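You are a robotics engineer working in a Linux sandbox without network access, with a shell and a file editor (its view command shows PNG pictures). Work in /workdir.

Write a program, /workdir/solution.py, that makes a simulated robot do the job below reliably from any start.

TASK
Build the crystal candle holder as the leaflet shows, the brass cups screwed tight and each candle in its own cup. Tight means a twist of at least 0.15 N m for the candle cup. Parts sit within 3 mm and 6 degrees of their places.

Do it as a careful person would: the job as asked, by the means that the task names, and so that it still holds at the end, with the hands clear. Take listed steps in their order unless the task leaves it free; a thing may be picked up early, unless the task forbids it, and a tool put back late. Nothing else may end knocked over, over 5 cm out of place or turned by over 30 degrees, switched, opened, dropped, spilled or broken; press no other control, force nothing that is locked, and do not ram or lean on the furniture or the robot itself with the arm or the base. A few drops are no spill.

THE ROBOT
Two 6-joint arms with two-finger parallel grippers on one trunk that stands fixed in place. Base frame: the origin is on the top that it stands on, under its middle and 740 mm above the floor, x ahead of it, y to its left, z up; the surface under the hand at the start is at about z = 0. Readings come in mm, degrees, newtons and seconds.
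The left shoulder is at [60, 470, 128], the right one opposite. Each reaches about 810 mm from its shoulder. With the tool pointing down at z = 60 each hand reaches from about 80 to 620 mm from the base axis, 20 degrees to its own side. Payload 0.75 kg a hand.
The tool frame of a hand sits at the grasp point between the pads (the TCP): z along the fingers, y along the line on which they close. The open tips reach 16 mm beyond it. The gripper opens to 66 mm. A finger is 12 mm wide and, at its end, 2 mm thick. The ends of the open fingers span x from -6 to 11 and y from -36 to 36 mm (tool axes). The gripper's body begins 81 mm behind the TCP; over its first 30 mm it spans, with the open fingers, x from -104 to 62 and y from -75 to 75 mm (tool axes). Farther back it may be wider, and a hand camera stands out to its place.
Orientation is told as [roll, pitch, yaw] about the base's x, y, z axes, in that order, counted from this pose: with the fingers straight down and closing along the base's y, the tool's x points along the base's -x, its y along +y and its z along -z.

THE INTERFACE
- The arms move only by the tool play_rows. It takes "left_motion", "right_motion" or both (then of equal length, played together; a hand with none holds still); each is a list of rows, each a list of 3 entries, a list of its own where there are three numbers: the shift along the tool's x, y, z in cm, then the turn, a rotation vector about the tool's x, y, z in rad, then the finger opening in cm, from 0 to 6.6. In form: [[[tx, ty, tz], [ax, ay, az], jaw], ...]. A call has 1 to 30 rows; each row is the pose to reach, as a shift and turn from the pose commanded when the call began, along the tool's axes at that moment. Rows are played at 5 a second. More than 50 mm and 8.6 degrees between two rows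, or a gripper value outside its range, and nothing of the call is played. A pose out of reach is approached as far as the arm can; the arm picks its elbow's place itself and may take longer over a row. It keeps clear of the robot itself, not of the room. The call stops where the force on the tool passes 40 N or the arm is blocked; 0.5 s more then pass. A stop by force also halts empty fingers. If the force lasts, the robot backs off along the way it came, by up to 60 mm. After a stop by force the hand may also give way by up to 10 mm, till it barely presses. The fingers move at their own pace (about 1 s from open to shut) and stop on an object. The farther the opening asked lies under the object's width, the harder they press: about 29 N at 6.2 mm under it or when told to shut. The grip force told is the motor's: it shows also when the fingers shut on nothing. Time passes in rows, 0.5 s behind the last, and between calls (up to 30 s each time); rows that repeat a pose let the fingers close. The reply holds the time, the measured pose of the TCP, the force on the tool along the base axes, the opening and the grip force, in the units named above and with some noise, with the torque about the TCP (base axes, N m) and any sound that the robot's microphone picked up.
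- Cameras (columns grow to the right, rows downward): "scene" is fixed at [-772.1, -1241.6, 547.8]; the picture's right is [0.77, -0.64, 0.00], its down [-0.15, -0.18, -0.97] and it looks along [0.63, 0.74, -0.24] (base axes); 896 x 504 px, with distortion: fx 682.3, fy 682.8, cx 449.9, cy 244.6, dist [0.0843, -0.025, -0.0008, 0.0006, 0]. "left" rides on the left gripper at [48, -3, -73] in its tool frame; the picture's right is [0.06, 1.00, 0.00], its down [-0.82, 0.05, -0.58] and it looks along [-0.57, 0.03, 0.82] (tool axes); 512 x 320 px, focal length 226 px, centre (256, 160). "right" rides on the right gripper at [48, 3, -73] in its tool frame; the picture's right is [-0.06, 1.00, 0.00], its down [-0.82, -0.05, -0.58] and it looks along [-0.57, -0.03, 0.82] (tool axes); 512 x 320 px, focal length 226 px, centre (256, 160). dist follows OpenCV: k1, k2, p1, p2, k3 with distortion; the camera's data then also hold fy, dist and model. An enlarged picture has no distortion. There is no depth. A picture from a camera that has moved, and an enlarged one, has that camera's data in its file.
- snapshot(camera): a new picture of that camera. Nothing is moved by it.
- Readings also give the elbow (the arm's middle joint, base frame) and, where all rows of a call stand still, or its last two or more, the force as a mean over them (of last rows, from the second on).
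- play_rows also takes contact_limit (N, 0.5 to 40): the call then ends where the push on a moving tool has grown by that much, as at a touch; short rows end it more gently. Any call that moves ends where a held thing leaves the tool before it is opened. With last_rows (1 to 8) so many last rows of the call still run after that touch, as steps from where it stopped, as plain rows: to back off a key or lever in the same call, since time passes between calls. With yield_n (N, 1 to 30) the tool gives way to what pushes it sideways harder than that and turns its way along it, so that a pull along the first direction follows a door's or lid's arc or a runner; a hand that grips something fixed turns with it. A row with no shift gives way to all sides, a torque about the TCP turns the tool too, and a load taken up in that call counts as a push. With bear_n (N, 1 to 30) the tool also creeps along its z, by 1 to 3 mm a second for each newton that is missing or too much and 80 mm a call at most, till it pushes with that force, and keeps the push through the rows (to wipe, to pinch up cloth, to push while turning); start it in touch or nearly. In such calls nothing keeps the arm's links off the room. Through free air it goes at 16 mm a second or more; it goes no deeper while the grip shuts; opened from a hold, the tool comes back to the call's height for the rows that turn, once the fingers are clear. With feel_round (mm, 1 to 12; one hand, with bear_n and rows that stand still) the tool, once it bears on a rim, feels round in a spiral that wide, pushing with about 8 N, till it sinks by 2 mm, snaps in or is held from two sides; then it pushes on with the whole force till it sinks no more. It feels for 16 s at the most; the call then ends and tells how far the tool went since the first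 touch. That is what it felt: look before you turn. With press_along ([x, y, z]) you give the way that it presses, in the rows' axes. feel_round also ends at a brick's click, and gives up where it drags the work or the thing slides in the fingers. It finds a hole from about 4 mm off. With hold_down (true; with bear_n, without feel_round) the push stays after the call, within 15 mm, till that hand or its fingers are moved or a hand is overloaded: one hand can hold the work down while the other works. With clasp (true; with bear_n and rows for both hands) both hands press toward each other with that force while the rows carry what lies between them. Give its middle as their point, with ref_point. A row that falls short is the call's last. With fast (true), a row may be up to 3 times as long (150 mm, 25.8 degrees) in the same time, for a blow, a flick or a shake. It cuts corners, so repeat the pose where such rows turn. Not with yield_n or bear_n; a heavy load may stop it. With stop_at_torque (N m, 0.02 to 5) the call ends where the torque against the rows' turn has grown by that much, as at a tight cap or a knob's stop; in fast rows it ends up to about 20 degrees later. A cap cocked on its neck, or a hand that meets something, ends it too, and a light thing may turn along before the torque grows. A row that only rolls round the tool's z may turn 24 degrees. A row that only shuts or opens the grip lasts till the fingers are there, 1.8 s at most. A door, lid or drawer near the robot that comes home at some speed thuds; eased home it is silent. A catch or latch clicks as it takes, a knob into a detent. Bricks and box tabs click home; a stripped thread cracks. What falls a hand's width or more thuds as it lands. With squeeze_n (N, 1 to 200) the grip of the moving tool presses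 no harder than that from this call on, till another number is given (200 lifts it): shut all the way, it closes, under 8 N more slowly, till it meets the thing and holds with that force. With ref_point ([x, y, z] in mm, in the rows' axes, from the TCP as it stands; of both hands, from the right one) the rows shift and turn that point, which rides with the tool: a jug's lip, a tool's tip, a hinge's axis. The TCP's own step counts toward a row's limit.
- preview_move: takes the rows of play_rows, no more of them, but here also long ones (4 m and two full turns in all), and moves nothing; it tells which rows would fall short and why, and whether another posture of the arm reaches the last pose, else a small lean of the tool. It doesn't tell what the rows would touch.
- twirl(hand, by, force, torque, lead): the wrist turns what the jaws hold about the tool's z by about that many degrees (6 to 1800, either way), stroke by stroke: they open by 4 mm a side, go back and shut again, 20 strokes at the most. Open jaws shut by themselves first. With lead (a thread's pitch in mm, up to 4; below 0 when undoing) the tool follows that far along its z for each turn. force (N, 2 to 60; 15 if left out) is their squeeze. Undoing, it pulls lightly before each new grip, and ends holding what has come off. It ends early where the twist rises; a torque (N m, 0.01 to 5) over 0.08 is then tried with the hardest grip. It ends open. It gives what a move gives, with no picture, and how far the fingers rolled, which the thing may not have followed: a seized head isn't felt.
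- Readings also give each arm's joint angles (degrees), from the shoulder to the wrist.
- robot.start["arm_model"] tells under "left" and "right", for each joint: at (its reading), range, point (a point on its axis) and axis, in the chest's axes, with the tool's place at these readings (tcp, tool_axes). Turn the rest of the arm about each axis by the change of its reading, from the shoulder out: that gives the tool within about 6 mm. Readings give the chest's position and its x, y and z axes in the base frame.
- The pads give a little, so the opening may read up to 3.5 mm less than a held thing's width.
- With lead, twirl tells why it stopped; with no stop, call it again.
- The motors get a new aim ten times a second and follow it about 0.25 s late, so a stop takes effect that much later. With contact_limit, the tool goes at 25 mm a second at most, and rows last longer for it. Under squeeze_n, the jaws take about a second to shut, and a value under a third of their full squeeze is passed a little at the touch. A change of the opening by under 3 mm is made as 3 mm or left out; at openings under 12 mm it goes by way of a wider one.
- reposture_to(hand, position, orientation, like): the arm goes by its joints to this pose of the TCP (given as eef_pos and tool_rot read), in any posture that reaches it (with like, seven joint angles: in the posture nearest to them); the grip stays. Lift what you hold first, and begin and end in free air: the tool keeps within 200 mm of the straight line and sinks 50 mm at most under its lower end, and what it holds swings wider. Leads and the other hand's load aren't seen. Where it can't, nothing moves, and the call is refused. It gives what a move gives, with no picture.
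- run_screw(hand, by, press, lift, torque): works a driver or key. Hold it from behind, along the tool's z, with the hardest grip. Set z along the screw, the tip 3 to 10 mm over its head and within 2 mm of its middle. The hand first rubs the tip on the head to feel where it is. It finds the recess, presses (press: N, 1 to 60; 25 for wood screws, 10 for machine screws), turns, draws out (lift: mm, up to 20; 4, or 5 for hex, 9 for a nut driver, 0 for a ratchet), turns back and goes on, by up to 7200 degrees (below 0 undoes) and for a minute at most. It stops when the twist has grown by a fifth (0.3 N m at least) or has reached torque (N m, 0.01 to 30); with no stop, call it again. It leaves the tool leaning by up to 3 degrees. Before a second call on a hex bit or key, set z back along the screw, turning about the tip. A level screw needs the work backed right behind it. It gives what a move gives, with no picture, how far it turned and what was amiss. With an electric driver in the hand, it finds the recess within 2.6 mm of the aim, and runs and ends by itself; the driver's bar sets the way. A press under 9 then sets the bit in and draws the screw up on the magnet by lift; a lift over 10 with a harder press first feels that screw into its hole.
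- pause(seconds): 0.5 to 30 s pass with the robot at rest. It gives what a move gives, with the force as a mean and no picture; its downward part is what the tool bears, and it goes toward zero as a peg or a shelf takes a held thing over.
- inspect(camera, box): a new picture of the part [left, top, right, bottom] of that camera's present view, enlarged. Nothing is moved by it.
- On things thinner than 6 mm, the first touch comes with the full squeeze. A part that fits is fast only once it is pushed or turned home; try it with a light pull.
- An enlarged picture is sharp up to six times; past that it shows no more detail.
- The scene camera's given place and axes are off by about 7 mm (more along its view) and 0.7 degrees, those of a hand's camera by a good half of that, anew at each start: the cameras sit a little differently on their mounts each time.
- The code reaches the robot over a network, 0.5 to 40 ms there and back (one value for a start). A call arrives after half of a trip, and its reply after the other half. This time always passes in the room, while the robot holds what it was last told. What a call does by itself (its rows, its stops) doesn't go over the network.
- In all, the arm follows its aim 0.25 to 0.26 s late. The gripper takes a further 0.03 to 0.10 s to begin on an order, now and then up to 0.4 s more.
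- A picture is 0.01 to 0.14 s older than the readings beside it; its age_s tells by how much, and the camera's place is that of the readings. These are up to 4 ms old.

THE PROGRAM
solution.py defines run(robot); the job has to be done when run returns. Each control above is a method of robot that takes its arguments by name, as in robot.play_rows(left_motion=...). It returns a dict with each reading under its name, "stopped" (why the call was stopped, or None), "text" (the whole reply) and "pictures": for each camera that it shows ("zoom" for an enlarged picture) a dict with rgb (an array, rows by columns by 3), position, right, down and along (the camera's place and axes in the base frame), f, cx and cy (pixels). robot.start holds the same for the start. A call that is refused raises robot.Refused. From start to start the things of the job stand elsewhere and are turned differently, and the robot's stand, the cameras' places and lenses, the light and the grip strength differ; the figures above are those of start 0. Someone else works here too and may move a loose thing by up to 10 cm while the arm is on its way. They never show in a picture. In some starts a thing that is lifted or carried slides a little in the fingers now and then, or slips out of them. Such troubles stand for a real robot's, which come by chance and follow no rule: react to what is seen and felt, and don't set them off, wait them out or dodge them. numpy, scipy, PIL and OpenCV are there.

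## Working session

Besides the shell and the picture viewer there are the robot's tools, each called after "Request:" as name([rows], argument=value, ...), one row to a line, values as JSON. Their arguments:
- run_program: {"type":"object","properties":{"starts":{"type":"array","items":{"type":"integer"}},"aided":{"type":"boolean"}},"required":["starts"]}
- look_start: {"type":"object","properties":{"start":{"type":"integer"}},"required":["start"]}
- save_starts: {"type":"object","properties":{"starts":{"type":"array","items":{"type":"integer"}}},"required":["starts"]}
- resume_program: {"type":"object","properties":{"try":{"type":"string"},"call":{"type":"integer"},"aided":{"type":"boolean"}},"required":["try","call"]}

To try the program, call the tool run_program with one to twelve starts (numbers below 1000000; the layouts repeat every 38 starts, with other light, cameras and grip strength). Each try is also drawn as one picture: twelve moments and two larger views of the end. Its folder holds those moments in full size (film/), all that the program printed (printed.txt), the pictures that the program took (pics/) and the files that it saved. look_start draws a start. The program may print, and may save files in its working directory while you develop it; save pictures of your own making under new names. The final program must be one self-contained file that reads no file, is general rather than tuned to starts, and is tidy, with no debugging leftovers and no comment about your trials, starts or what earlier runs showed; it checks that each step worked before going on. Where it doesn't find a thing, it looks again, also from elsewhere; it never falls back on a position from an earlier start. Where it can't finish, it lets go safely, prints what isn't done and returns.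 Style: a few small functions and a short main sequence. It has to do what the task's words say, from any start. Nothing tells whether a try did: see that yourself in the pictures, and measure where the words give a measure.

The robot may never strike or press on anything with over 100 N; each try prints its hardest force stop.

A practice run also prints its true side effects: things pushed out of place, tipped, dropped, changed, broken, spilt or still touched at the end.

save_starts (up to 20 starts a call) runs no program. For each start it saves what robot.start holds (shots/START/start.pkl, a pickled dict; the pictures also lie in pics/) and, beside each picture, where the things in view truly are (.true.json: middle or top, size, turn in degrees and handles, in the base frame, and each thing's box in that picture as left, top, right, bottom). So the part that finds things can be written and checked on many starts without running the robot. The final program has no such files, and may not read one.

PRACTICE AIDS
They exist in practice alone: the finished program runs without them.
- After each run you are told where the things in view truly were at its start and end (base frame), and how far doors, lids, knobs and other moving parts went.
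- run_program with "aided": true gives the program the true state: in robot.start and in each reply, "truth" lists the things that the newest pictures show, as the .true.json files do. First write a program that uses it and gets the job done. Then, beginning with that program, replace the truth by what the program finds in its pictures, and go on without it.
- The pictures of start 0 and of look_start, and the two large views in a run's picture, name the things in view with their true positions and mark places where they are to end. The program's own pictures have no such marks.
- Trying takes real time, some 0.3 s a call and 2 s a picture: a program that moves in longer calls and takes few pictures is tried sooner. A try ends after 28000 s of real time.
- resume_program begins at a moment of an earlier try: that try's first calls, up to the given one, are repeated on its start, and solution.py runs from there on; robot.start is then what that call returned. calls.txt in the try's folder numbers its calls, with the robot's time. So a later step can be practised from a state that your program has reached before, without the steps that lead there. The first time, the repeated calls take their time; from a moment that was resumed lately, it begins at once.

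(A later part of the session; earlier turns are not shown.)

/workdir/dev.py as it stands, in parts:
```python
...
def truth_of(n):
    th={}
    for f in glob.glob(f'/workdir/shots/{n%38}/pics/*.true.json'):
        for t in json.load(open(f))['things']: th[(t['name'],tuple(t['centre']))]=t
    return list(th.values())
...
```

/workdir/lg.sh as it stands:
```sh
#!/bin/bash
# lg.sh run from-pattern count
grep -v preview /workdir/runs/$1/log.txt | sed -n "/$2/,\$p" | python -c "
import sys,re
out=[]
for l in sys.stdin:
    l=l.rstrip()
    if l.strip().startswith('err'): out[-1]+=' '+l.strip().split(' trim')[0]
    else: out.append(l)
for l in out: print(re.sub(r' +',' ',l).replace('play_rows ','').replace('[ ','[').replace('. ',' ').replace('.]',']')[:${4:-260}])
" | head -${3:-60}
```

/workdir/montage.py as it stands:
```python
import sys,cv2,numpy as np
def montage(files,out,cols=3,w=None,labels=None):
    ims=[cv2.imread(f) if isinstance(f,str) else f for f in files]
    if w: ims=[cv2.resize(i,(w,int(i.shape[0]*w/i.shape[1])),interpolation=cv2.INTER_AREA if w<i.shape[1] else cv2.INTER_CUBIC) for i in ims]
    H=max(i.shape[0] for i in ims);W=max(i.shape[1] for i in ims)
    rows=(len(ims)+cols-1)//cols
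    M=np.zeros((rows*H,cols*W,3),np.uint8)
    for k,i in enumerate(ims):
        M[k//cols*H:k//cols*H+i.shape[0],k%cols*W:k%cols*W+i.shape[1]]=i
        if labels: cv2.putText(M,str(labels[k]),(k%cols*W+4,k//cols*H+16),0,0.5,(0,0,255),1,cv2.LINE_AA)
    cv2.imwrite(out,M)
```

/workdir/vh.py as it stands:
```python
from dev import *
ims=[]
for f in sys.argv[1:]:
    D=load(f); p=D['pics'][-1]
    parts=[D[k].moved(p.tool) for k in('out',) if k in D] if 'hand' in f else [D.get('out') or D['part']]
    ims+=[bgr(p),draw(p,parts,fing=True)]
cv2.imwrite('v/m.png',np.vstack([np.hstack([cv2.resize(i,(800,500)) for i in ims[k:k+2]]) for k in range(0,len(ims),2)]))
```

View /workdir/v/m.png

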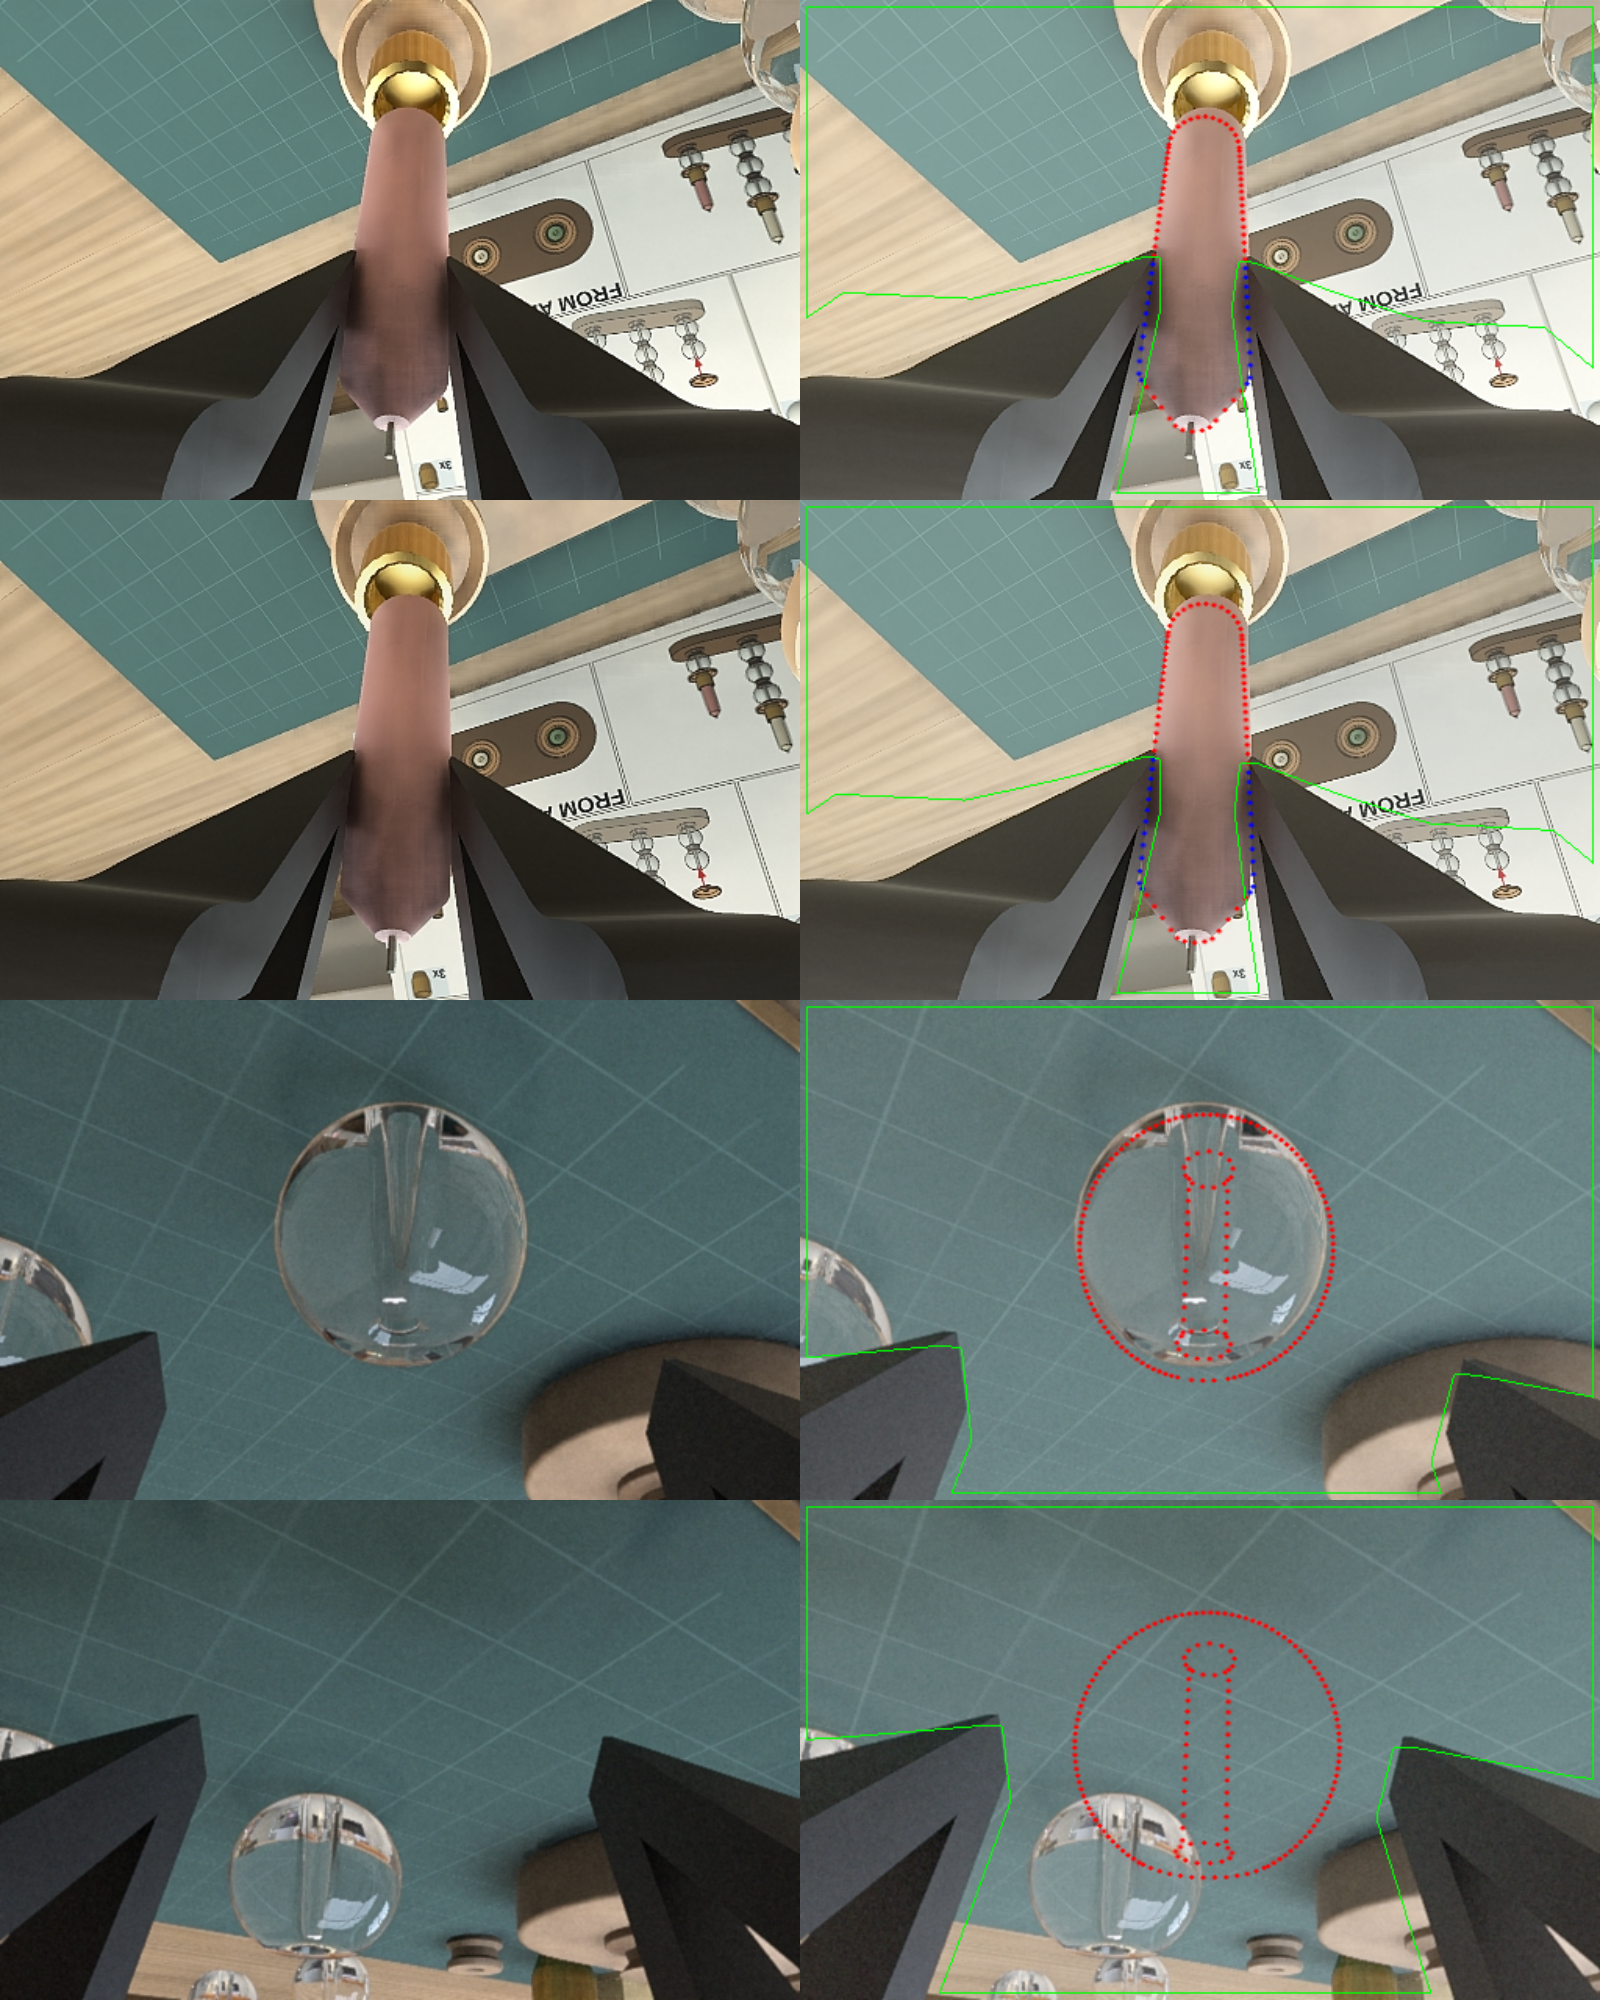

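```bash
cd /workdir && ./lg.sh 026_start4 "STEP ball short call 405" 62 170 2>/dev/null | cut -c1-170 | grep -v "pause\|reposture"; python vh.py runs/026_start4/looks/0414_locate.pkl runs/026_start4/looks/0425_hand.pkl runs/026_start4/looks/0449_seat.pkl
```

```text
STEP ball short call 405 real 321
 plan 0.99 left ball [372.3 280.9 28 ] ax [0 0 1] s 0.38 slant 15 -> [399.2 -26.3 61.5]
 #411 t332 l r9 p[355.1 277.9 101 ] q[-39 -3 121 14 51 -46] F[1.5 -0.7 1.1] M[0.03 0.04 0 ] w59.2 err [1.2 -3.1 4.4]
 locate ball [371.9 281 27.9] ax [0 0 1] s 0.52 moved [-0.41 0.13 -0.12]
 #413 t333 l r3 p[364.8 279.2 57.7] q[-38 2 123 15 42 -48] F[0.8 -1.1 2 ] M[0.02 0.04 0.01] w59.2 err [1 -1.8 -0.1]
 locate ball [371.9 281.1 27.7] ax [0 0 1] s 0.47 moved [0.07 0.1 -0.14]
 #415 t335 l r4 p[371 282.2 34.2] q[-36 6 124 16 38 -48] F[-0.6 -0.7 0.3] M[0.02 0.07 0.07] w59.2 err [0.6 1.1 0.6]
 #416 t335 l r1 p[371.1 282 34 ] q[-36 6 124 16 38 -48] F[-1.1 -0.9 0.7] M[0.05 0.01 0.02] w59.2 err [0.7 0.8 0.4]
 #417 t336 l r1 p[371.5 282.4 33.8] q[-36 6 124 16 38 -48] F[0.7 -0.9 1.6] M[0 0.03 -0.03] w59.2 err [1.1 1.3 0.3]
 #418 t337 l r1 p[369.1 282.2 32.2] q[-37 6 124 16 38 -48] F[0.4 0.9 0.4] M[0.04 0.05 -0.01] w59.2 err [-1.3 1 -1.3]
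 #419 t338 l r1 p[369.1 281.3 32.3] q[-37 6 124 16 38 -48] F[1.4 -0.7 -1.9] M[-0.01 -0.02 -0.04] w59.2 err [-1.3 0.1 -1.3]
 #420 t338 l r1 p[370.7 280.4 33.3] q[-37 6 124 16 38 -48] F[2.9 0.1 -2 ] M[0.01 0.02 -0.01] w59.2 err [0.3 -0.7 -0.2]
 #421 t340 l {'squeeze_n': 200} r1 p[370.6 279.9 33.9] q[-37 6 124 16 38 -48] F[1.6 -1.9 0 ] M[0.06 0.05 0.02] w42.5
 #422 t342 l r4 p[366.9 282.9 66.1] q[-37 2 122 14 45 -45] F[-0.9 0 -4.8] M[-0.02 -0.05 0.03] w42.5 err [-3.4 1.7 -2.5]
 #424 t345 l r14 p[394.8 -26 140.4] q[-60 47 34 12 87 -45] F[-4.3 9.1 -2.9] M[0.04 0 -0.02] w42.5 err [-3.2 -0 2.7]
 in hand ball [-0.4 0.4 6.4] ax [-0.14 -0.01 -0.99] s 0.39 moved [-0.71 0.37 0.13] [-0.37 -7.02 0.13] world ball [396.8 -26.2 134.3] ax [-0.12 0.03 0.99] s 0.39
 #426 t347 l r3 p[399.2 -25.9 131.7] q[-58 50 30 7 89 -44] F[-0.4 0.2 -0.1] M[0.04 -0.04 0 ] w42.5 err [1.3 0.4 1.9]
 #427 t348 l r1 p[399.8 -26.7 129.8] q[-58 50 31 7 88 -44] F[2 -4.5 1.3] M[-0.03 -0.01 0.01] w42.5 err [1.9 -0.4 -0.1]
 #428 t349 l r1 p[398.9 -25.3 125.6] q[-58 50 31 7 88 -44] F[4.9 -7.5 -0.6] M[0.01 0 0.02] w42.5 err [0.9 1 -4.3]
 #429 t350 l r2 p[397.8 -25.4 132.2] q[-58 50 30 6 90 -44] F[-2 3.1 -3.8] M[-0.03 -0.03 0.08] w42.5 err [-0.2 0.9 2.3]
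 #430 t351 l r4 p[395.4 -21.5 123 ] q[-58 58 16 7 100 -43] F[-1.5 2.8 3 ] M[-0.09 -0.08 0.02] w42.5 err [-1 2.4 -0.8]
 #431 t352 l r2 p[389.2 -21.5 112.2] q[-58 59 15 6 101 -43] F[-2.1 2.6 1.2] M[-0.01 -0.03 0.05] w41.9 err [-7.2 2.3 -11.7]
 #432 t354 l r7 p[389.8 -19.3 110.1] q[-58 61 12 7 103 -42] F[-2.4 1.3 -0.1] M[0.04 0.06 0.05] w40.9 err [-6.6 4.5 -13.8]
 #433 t356 l r8 p[388.5 -20.7 102.9] q[-58 62 12 6 103 -42] F[-3.3 0.5 -2.1] M[0.07 0.03 0.02] w40.9 err [-7.9 3.2 -21 ]
 #434 t358 l r9 p[399.4 -19.5 120.9] q[-57 59 14 7 101 -43] F[-0.4 2.3 -1.1] M[-0.03 0.01 0 ] w40.7 err [3.1 4.4 -3 ]
 #435 t360 l r3 p[401.8 -19.2 116.5] q[-57 58 18 7 98 -43] F[3.2 -3.3 0.8] M[0 0.02 -0.07] w40.7 err [5.4 4.7 -7.3]
 #436 t362 l r5 p[392.5 -19 113.5] q[-58 60 13 7 103 -43] F[-0.9 1.8 -0.7] M[-0.04 -0.03 0.04] w40.1 err [-3.8 4.9 -10.4]
 #437 t363 l r5 p[391.3 -23.5 113 ] q[-58 60 14 6 101 -42] F[-0.1 0.8 -1.4] M[0.08 -0.02 0.01] w40.1 err [-5 0.3 -10.9]
 #438 t365 l r6 p[392.2 -21.3 109.5] q[-58 60 14 7 102 -42] F[-1.6 -0.6 0.4] M[0.08 0.02 -0.03] w40.1 err [-4.1 2.5 -14.4]
 #439 t367 l r7 p[394.1 -19.9 116.8] q[-58 60 13 7 102 -43] F[-2.1 1 -0.2] M[0.01 0 -0.04] w40.1 err [-2.2 4 -7.1]
 #440 t369 l r6 p[391.4 -16.7 93 ] q[-58 60 17 6 101 -43] F[-4.7 4.7 -3.7] M[-0.06 -0.09 -0.06] w40.0 err [-5.5 7.9 -28.1]
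 #441 t372 l r16 p[393.7 -18.5 105.7] q[-58 61 13 7 103 -43] F[-2.3 2.1 -0.6] M[0.07 0.05 0.01] w40.0 err [-3.7 6.9 -12.8]
 #442 t374 l r7 p[398.5 -25.6 113.2] q[-58 61 12 7 101 -43] F[-0.6 1.1 0.2] M[0.09 -0.02 -0.02] w40.0 err [0.5 0.7 -1.7]
 #443 t376 l r7 p[389.8 -40.1 82.7] q[-59 69 2 6 103 -42] F[0.5 -3.5 1.7] M[0.07 0.01 0 ] w39.8 err [-8.7 -14.5 16 ]
 #444 t378 l r5 p[389.2 -38.7 82.4] q[-59 69 2 7 103 -42] F[-3.6 -3.4 -0.5] M[-0.08 -0.01 -0.01] w39.8 err [-9.3 -13.1 15.7]
 #445 t380 l r5 p[389 -38.3 82.7] q[-59 69 2 6 103 -42] F[-3.8 -3.5 -0.8] M[-0.07 0.01 -0.04] w39.8 err [-9.4 -12.7 15.9]
 #446 t381 l r5 p[389 -38.2 82.8] q[-59 69 2 6 103 -42] F[-3.5 -2.3 -0.6] M[-0.05 0.01 -0.02] w39.8 err [-9.4 -12.6 16 ]
 #447 t382 l r1 p[407.1 -25.6 83 ] q[-57 69 2 7 103 -42] F[0.9 -0.3 -0.1] M[0.05 0.05 -0.05] w58.9
 #448 t384 l r7 p[408.4 -22.5 131.5] q[-57 64 2 8 104 -43] F[-1.2 2 -4 ] M[-0.05 0 -0.06] w58.9 err [7.5 1.8 3.9]
 seat ball [398.4 -24.7 63.9] ax [-0.02 -0 1 ] s 0.19 off [-0.83 1.59 2.39]
STEP spool tall call 449 real 396
 plan 0.36 left spool [290.1 159.7 16.3] ax [0 0 1] s 0.50 slant 35 -> [399.1 73.7 87.5]
 #455 t395 l r22 p[362.8 110.9 360 ] q[-40 40 1 -29 127 29] F[-1.9 1.8 -3 ] M[0 0.05 0 ] w39.8 ['stops so far: 1', 'stopped in row 22 (left hand): the arm was blocked; th
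 !! take: the left arm was stopped: stopped in row 22 (left hand): the arm was blocked; the commanded pose is now the measured one
RECOVER
 #463 t404 l r14 p[346.8 464.5 314.5] q[-0 -15 90 -0 100 -0] F[3.9 -0.1 2.7] M[-0.06 0.06 -0.05] w39.8 ['stops so far: 1'] err [0 -1.8 2.5]
 #465 t409 l r22 p[371.4 389.5 344.9] q[-2 -14 86 -20 95 -159] F[-2.5 0.1 -3.5] M[0.02 0.03 -0.05] w39.8 ['stops so far: 1'] err [0.5 1 -1.5]
```

View /workdir/v/m.png

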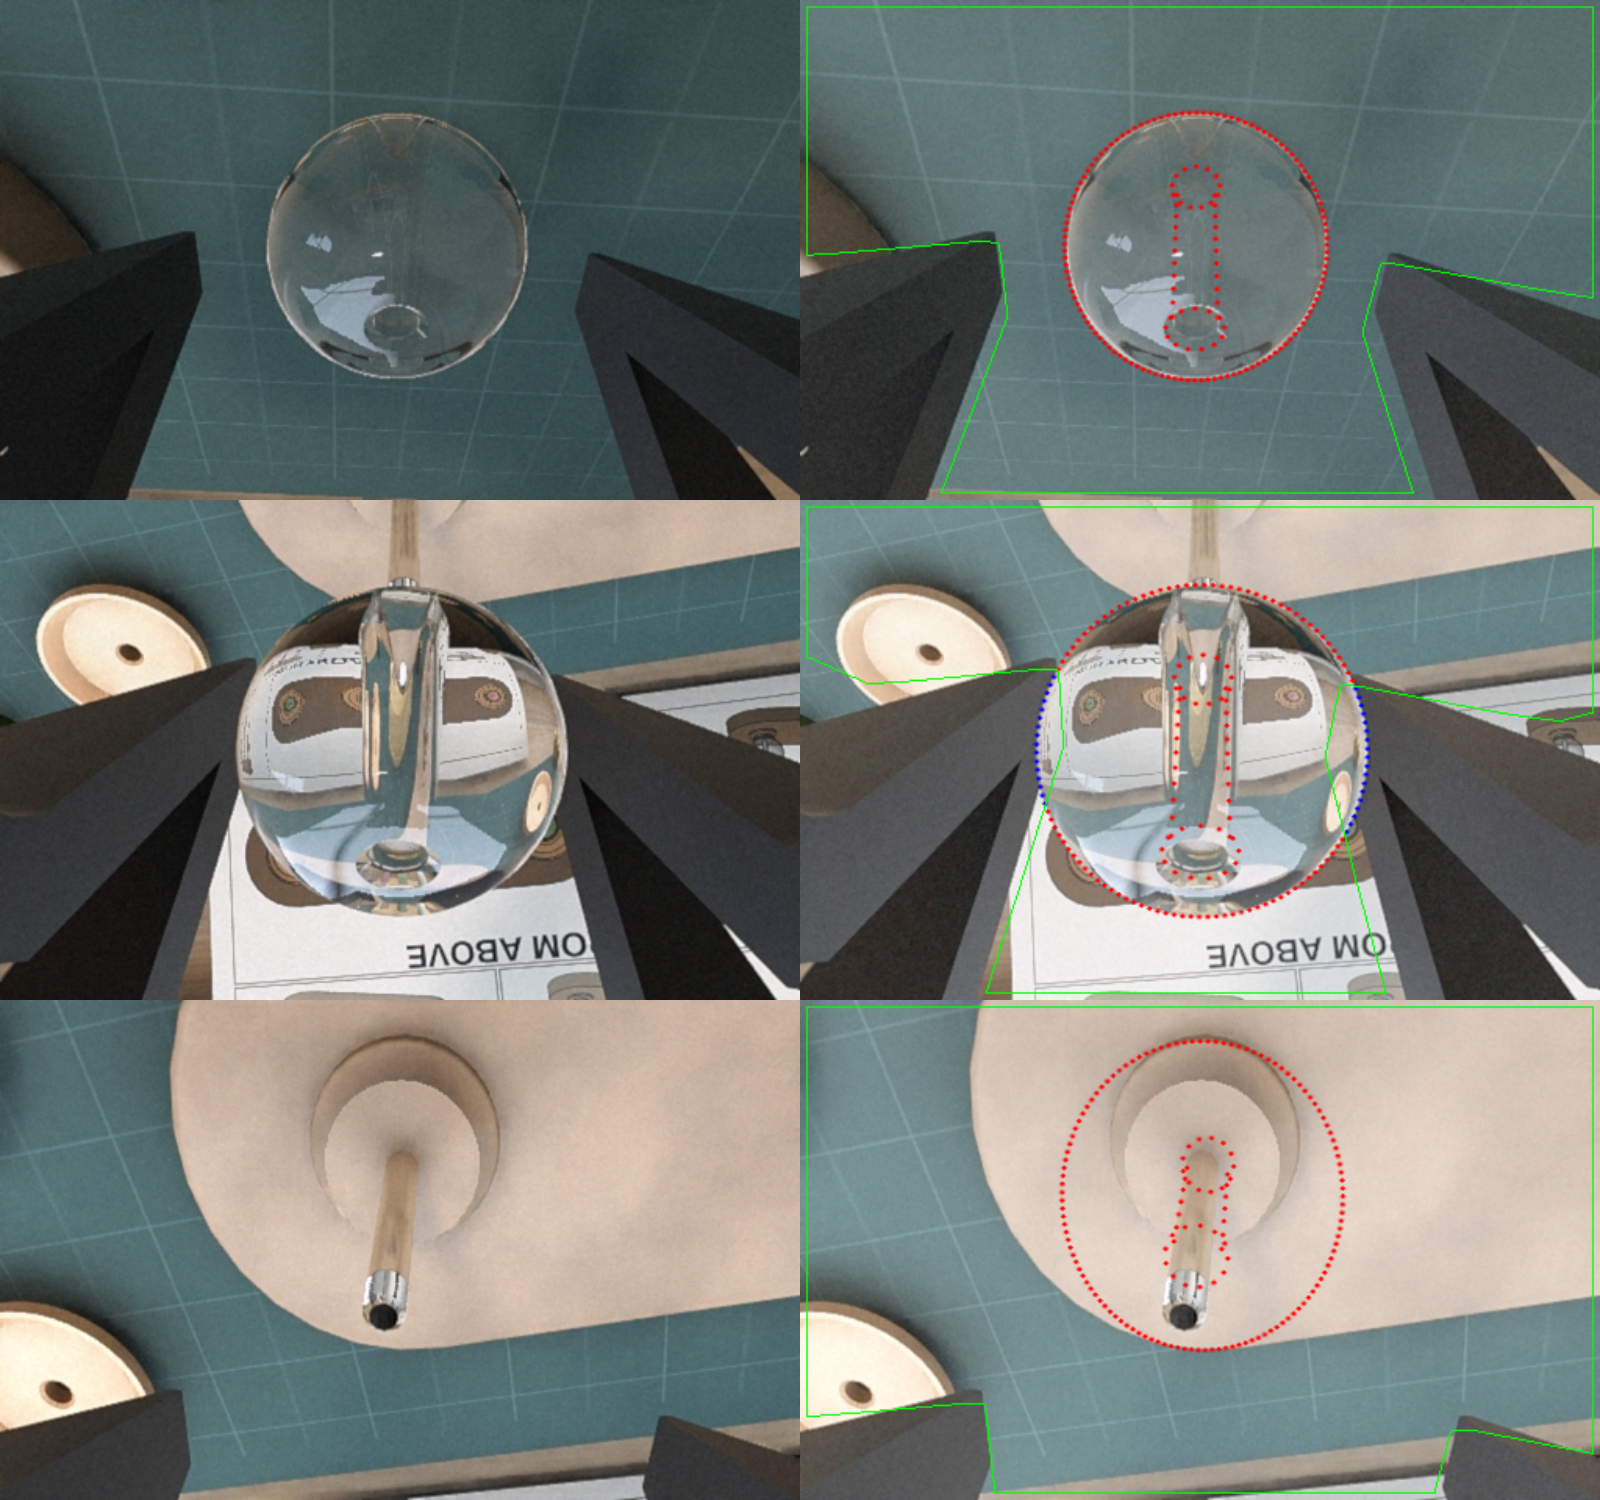

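```bash
cd /workdir && ./lg.sh 026_start4 "STEP spool tall call 744" 40 300 2>/dev/null | cut -c1-300; tail -5 runs/026_start4/calls.txt | cut -c1-400; echo; grep -v '^    ' runs/026_start19/log.txt | grep -n -B6 -A12 "RECOVER" | cut -c1-170 | grep -v stock | head -70
```

```text
STEP spool tall call 744 real 681
 #745 t647 l pause {'seconds': 0.5} r0 p[394.2 175.8 157.4] q[-44 15 84 6 77 -30] F[-0.4 -0.1 -2.7] M[0 -0.08 0.06] w59.0 ['stops so far: 1']
 #746 t648 l reposture_to r0 p[394.3 175.3 157.5] q[-44 15 84 6 77 -30] F[0 0.4 -0.1] M[-0.03 -0.02 0.01] w59.0 ['stops so far: 1']
 #747 t649 r pause {'seconds': 0.5} r0 p[346.9 -473.1 315.7] q[0 -15 89 -0 100 0] F[-0.8 0.4 0.1] M[-0.02 -0.01 0.05] w66.1 ['stops so far: 1']
 #748 t649 r reposture_to r0 p[346.6 -473.1 315.7] q[0 -15 89 -0 100 0] F[-0.7 -0.4 -0.4] M[0 0 0.03] w66.1 ['stops so far: 1']
 plan 0.40 left spool [175 424.5 7.2] ax [0 0 1] s 0.39 slant 30 -> [399.5 73.8 139.5]
 #750 t653 l r11 p[213.2 414.3 76.8] q[-18 -7 134 0 82 -4] F[3.2 -1.5 -0.8] M[0.05 0 0.03] w40.1 ['stops so far: 1'] err [2.5 -0.6 2.5]
 locate spool [174.6 424.5 6.9] ax [0 0 1] s 0.50 moved [-0.4 0.06 -0.27]
 #752 t655 l r3 p[191.7 420.1 39.9] q[-19 -4 141 0 73 -4] F[0.3 0.4 1.4] M[0 0.02 -0.02] w40.1 ['stops so far: 1'] err [0.7 0 0.6]
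 locate spool [174.5 424.5 6.5] ax [0 0 1] s 0.50 moved [-0.09 0.01 -0.37]
 #754 t656 l r4 p[178.8 423.8 17 ] q[-19 -2 145 -0 67 -4] F[1.1 0 2.1] M[0.03 0.04 -0.02] w40.1 ['stops so far: 1'] err [-0 0.4 -0.4]
 #755 t657 l {'squeeze_n': 200} r1 p[178.2 423.7 16.3] q[-19 -2 146 -0 66 -4] F[2 -0.3 2.8] M[0.04 0 -0.01] w23.9 ['stops so far: 1']
 #756 t659 l r4 p[176.9 423.8 38.3] q[-19 -7 145 -0 72 -4] F[0.4 0.3 -11.1] M[-0.11 -0.2 0 ] w23.9 ["left hand out of reach, approached as far as the arm can: row 4 (row 4: the arm would meet the robot's body; short by 11.0 mm and 0.0 degrees)", 'stops so far: 1']
 #757 t660 l pause {'seconds': 0.5} r0 p[177.3 422.3 39.5] q[-19 -7 144 -0 72 -4] F[-0.1 -1.1 -8.6] M[-0.07 -0.17 0.03] w23.9 ['stops so far: 1']
 !! take: reposture_to was refused: it found no way there; nothing moved
RECOVER
 #759 t661 l pause {'seconds': 0.5} r0 p[177.4 422.5 39.5] q[-19 -7 144 -0 72 -4] F[0.5 -0.5 -8.7] M[-0.02 -0.14 0.07] w23.9 ['stops so far: 1']
 #761 t662 l pause {'seconds': 0.5} r0 p[177.5 422.6 39.6] q[-19 -7 144 -0 72 -4] F[2.4 -0.6 -8.7] M[-0.08 -0.17 -0.02] w23.9 ['stops so far: 1']
 #763 t663 l pause {'seconds': 0.5} r0 p[177.6 422.7 39.7] q[-19 -7 144 -0 72 -4] F[1.3 0.3 -8.5] M[-0.03 -0.15 0.02] w23.9 ['stops so far: 1']
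 !! recover: the hands could not be cleared
 !! assemble: the hands could not be cleared
 #765 t665 l {'contact_limit': 10} r4 p[180.2 422.2 17.4] q[-19 -2 145 -0 66 -4] F[1.4 -0.1 -1.8] M[-0.02 -0.06 0.01] w23.9 ['stops so far: 1', "stopped in row 4 (left hand): the force on the tool changed by as much as was asked; the commanded pose now lies on the row's line, as far along as the too
 #766 t666 l pause {'seconds': 0.5} r0 p[180.1 422.2 17.5] q[-19 -2 145 -0 66 -4] F[1.8 -0.3 -1.8] M[0 -0.05 -0.01] w23.9 ['stops so far: 1']
 #767 t667 l reposture_to r0 p[180 422.3 17.5] q[-19 -2 145 -0 66 -4] F[0 -1.1 -1.1] M[0.01 -0.07 0.07] w23.9 ['stops so far: 1']
 #768 t668 l r1 p[179.8 422.3 17.7] q[-19 -2 145 -0 67 -4] F[0.3 -1.2 -0.7] M[-0.01 -0.07 0.06] w58.9 ['stops so far: 1']
 #769 t669 l r5 p[198.8 416.9 56.2] q[-19 -6 139 -0 77 -4] F[-1.1 -0.3 -1.4] M[-0.07 -0.03 0.02] w58.9 ['stops so far: 1'] err [-2.7 0.2 -0.5]
 #771 t672 l r9 p[345.4 466 312.4] q[-0 -15 90 0 100 -0] F[0 -0.6 -2.3] M[-0.04 -0.02 0.04] w58.9 ['stops so far: 1'] err [-1.4 -0.3 0.4]
763 666.6 s reposture_to
764 667.7 s play_rows
765 669.2 s play_rows
766 669.3 s preview_move
767 671.6 s play_rows

106-  seat cup [250.5 -76.2 105.8] ax [-0.  0.  1.] s 0.48 off [0.23 0.05 0.33]
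107-STEP cup medium call 593 real 950
108-  plan 0.35 right cup [177.3 -65.2  26. ] ax [0. 0. 1.] s 0.50 slant 0 -> [130.  90.  26.]
109-  locate cup [177.3 -65.2  25.7] ax [0. 0. 1.] s 0.50 moved [-0.  -0.  -0.3]
110-  locate cup [177.2 -65.2  26.1] ax [0. 0. 1.] s 0.47 moved [-0.08 -0.01  0.44]
111-  !! put: the right arm has no free way
112:RECOVER
113-  in hand cup [-0.7 -0.2 13.7] ax [ 0.    0.01 -1.  ] s 0.46 moved [-0.26 -0.19 -0.44] [0.21 0.06 0.  ] world cup [176.6 -67.4  71.3] ax [0.01 0.02 1.  ] s 0.46
114-  !! put: the right arm has no free way
115-  in hand cup [-0.6 -0.1 13.7] ax [ 0.    0.01 -1.  ] s 0.46 moved [ 0.04  0.06 -0.05] [-0.24  0.03  0.  ] world cup [176.2 -67.5  86.6] ax [0.01 0.02 1.  ] s 0.46
116-  !! put: the right arm has no free way
117-  in hand cup [-0.7 -0.1 13.7] ax [ 0.    0.01 -1.  ] s 0.47 moved [-0.05 -0.01  0.05] [-0.02 -0.08 -0.  ] world cup [176.8 -66.1 102.9] ax [0.01 0.02 1.  ] s 0.47
118-  in hand cup [-0.7 -0.2 13.7] ax [ 0.    0.01 -1.  ] s 0.48 moved [-0.03 -0.08 -0.05] [0.28 0.01 0.  ] world cup [128.7  92.7  46.3] ax [ 0.   -0.01  1.  ] s 0.48
119-  seat cup [130.7  91.3  25.6] ax [ 0.01 -0.    1.  ] s 0.53 off [ 0.66  1.29 -0.44]
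120-  holder [array([250.83, 124.18, 149.68]), array([250.73,  24.18, 201.68]), array([250.63, -75.82,  97.68])]
121-  seat cup [250.5 123.6 161.5] ax [-0.06 -0.07  1.  ] s 0.06 off [-0.34 -0.56  2.26]
```

```bash
cd /workdir && grep "#992" runs/026_start2/log.txt | cut -c250-700; python - <<'E'
from dev import *
for t in truth_of(2):
    if 'candle' in t['name']: print({k:v for k,v in t.items() if k!='box'})
E
for s in 11 19; do ./lg.sh 026_start$s "STEP candle short" 200 150 | grep "STEP\|plan\|in hand\|seat\|FEEL\|!!"; done
```

```text
ol went since the first touch: [4.6, 0.7, -1.0]']
{'name': 'green candle', 'centre': [220.0, -7.0, 59.0], 'size': [21.0, 21.0, 90.0], 'yaw': -90.0, 'tilt': 0, 'foot_top_z': [14.0, 104.0]}
{'name': 'cream candle', 'centre': [220.0, -52.0, 59.0], 'size': [21.0, 21.0, 90.0], 'yaw': -90.0, 'tilt': 0, 'foot_top_z': [14.0, 104.0]}
{'name': 'pink candle', 'centre': [220.0, 38.0, 59.0], 'size': [21.0, 21.0, 90.0], 'yaw': -90.0, 'tilt': 0, 'foot_top_z': [14.0, 104.0]}
{'name': 'candle cup', 'centre': [235.0, -127.0, 26.0], 'size': [30.0, 30.0, 34.0], 'yaw': -60.0, 'tilt': 0, 'foot_top_z': [9.0, 43.0]}
STEP candle short call 969 real 1499
 plan 0.99 right candle [221.5 -15 59.7] ax [0 0 1] s 0.46 slant 15 -> [351.6 -78.6 148.5]
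 in hand candle [6 -0.3 24.7] ax [-0.37 0 -0.93] s 0.38 moved [0.38 -0.33 -0.2 ] [0.04 7.05 -0.01] world candle [349.9 -78.8 183 ] ax [0.12 -0.03 0.99
 in hand candle [4.5 -0.6 25.6] ax [-0.28 0.02 -0.96] s 0.36 moved [-1.53 -0.22 0.88] [0.75 -5.46 -0.31] world candle [352.7 -78 183 ] ax [-0.08 0.04 
 seat candle [355.2 -80.5 147.4] ax [-0.02 0.02 1 ] s 0.42 off [3.62 -1.9 -1.1 ]
STEP candle medium call 1003 real 1533
 plan 0.95 left candle [221.6 -60.2 59.4] ax [0 0 1] s 0.40 slant 35 -> [351.9 121.4 200.5]
 in hand candle [13.8 -0.1 21.6] ax [-0.55 -0.01 -0.84] s 0.52 moved [-0.22 -0.08 0.3 ] [-0.34 -2.37 0.24] world candle [354.4 119.3 234.6] ax [-0.05 
FEEL
 seat candle [353.6 120.2 199.8] ax [0.03 -0.01 1 ] s 0.59 off [1.76 -1.18 -0.68]
STEP candle tall call 1048 real 1596
 plan 0.97 left candle [221.6 -105.2 59.6] ax [0 0 1] s 0.44 slant 25 -> [351.7 21.4 252.5]
 in hand candle [9.4 -0.7 26.9] ax [-0.42 0.03 -0.91] s 0.40 moved [-0.79 -0.7 1.11] [1.07 -0.22 -0.5 ] world candle [349.9 22.2 290.9] ax [0 0.03 1 ]
 seat candle [351.1 20.1 253.6] ax [-0.01 0.01 1 ] s 0.28 off [-0.63 -1.29 1.07]
STEP candle short call 965 real 1709
 plan 0.99 left candle [120.3 -13.4 59.6] ax [0 0 1] s 0.45 slant 15 -> [250.6 -75.8 148.5]
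 in hand candle [7.5 0.5 22.6] ax [-0.22 -0.03 -0.97] s 0.41 moved [2.16 0.46 -2.15] [-1.93 -2.13 0.52] world candle [249.8 -72.1 189.2] ax [-0.05 0.0
 seat candle [250 -76.3 149.1] ax [0.01 -0.02 1 ] s 0.41 off [-0.63 -0.45 0.63]
STEP candle medium call 1004 real 1751
 plan 0.99 left candle [120.4 -58.4 59.1] ax [0 0 1] s 0.46 slant 15 -> [250.8 124.2 200.5]
 in hand candle [7.7 0.4 26.8] ax [-0.39 -0.03 -0.92] s 0.40 moved [2.66 0.38 2 ] [-1.65 8.28 0.41] world candle [250.1 123 234.8] ax [0.13 -0.06 0.99
 in hand candle [5.5 0.4 26.2] ax [-0.27 -0.03 -0.96] s 0.41 moved [-2.24 0.05 -0.58] [0.32 -7.67 0.13] world candle [252.8 123.3 237.4] ax [-0.13 0.0
 in hand candle [7.3 0.3 26.4] ax [-0.33 -0.02 -0.94] s 0.40 moved [1.87 -0.1 0.15] [0.39 3.77 -0.22] world candle [248 126.1 233.5] ax [0.07 -0.01 1 
FEEL
 seat candle [252 123.1 198.7] ax [0.02 -0.01 1 ] s 0.41 off [1.18 -1.06 -1.82]
STEP candle tall call 1042 real 1807
 plan 0.99 left candle [120.6 -103.3 59.5] ax [0 0 1] s 0.42 slant 15 -> [250.7 24.2 252.5]
 in hand candle [4.9 0.2 24.9] ax [-0.29 -0.02 -0.96] s 0.35 moved [-0.25 0.17 -0.52] [-1.05 1.91 0.27] world candle [250.2 24.6 292.3] ax [0.02 -0.02
 seat candle [249.5 23.7 250.9] ax [0.05 -0.03 1 ] s 0.33 off [-1.21 -0.48 -1.63]
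```

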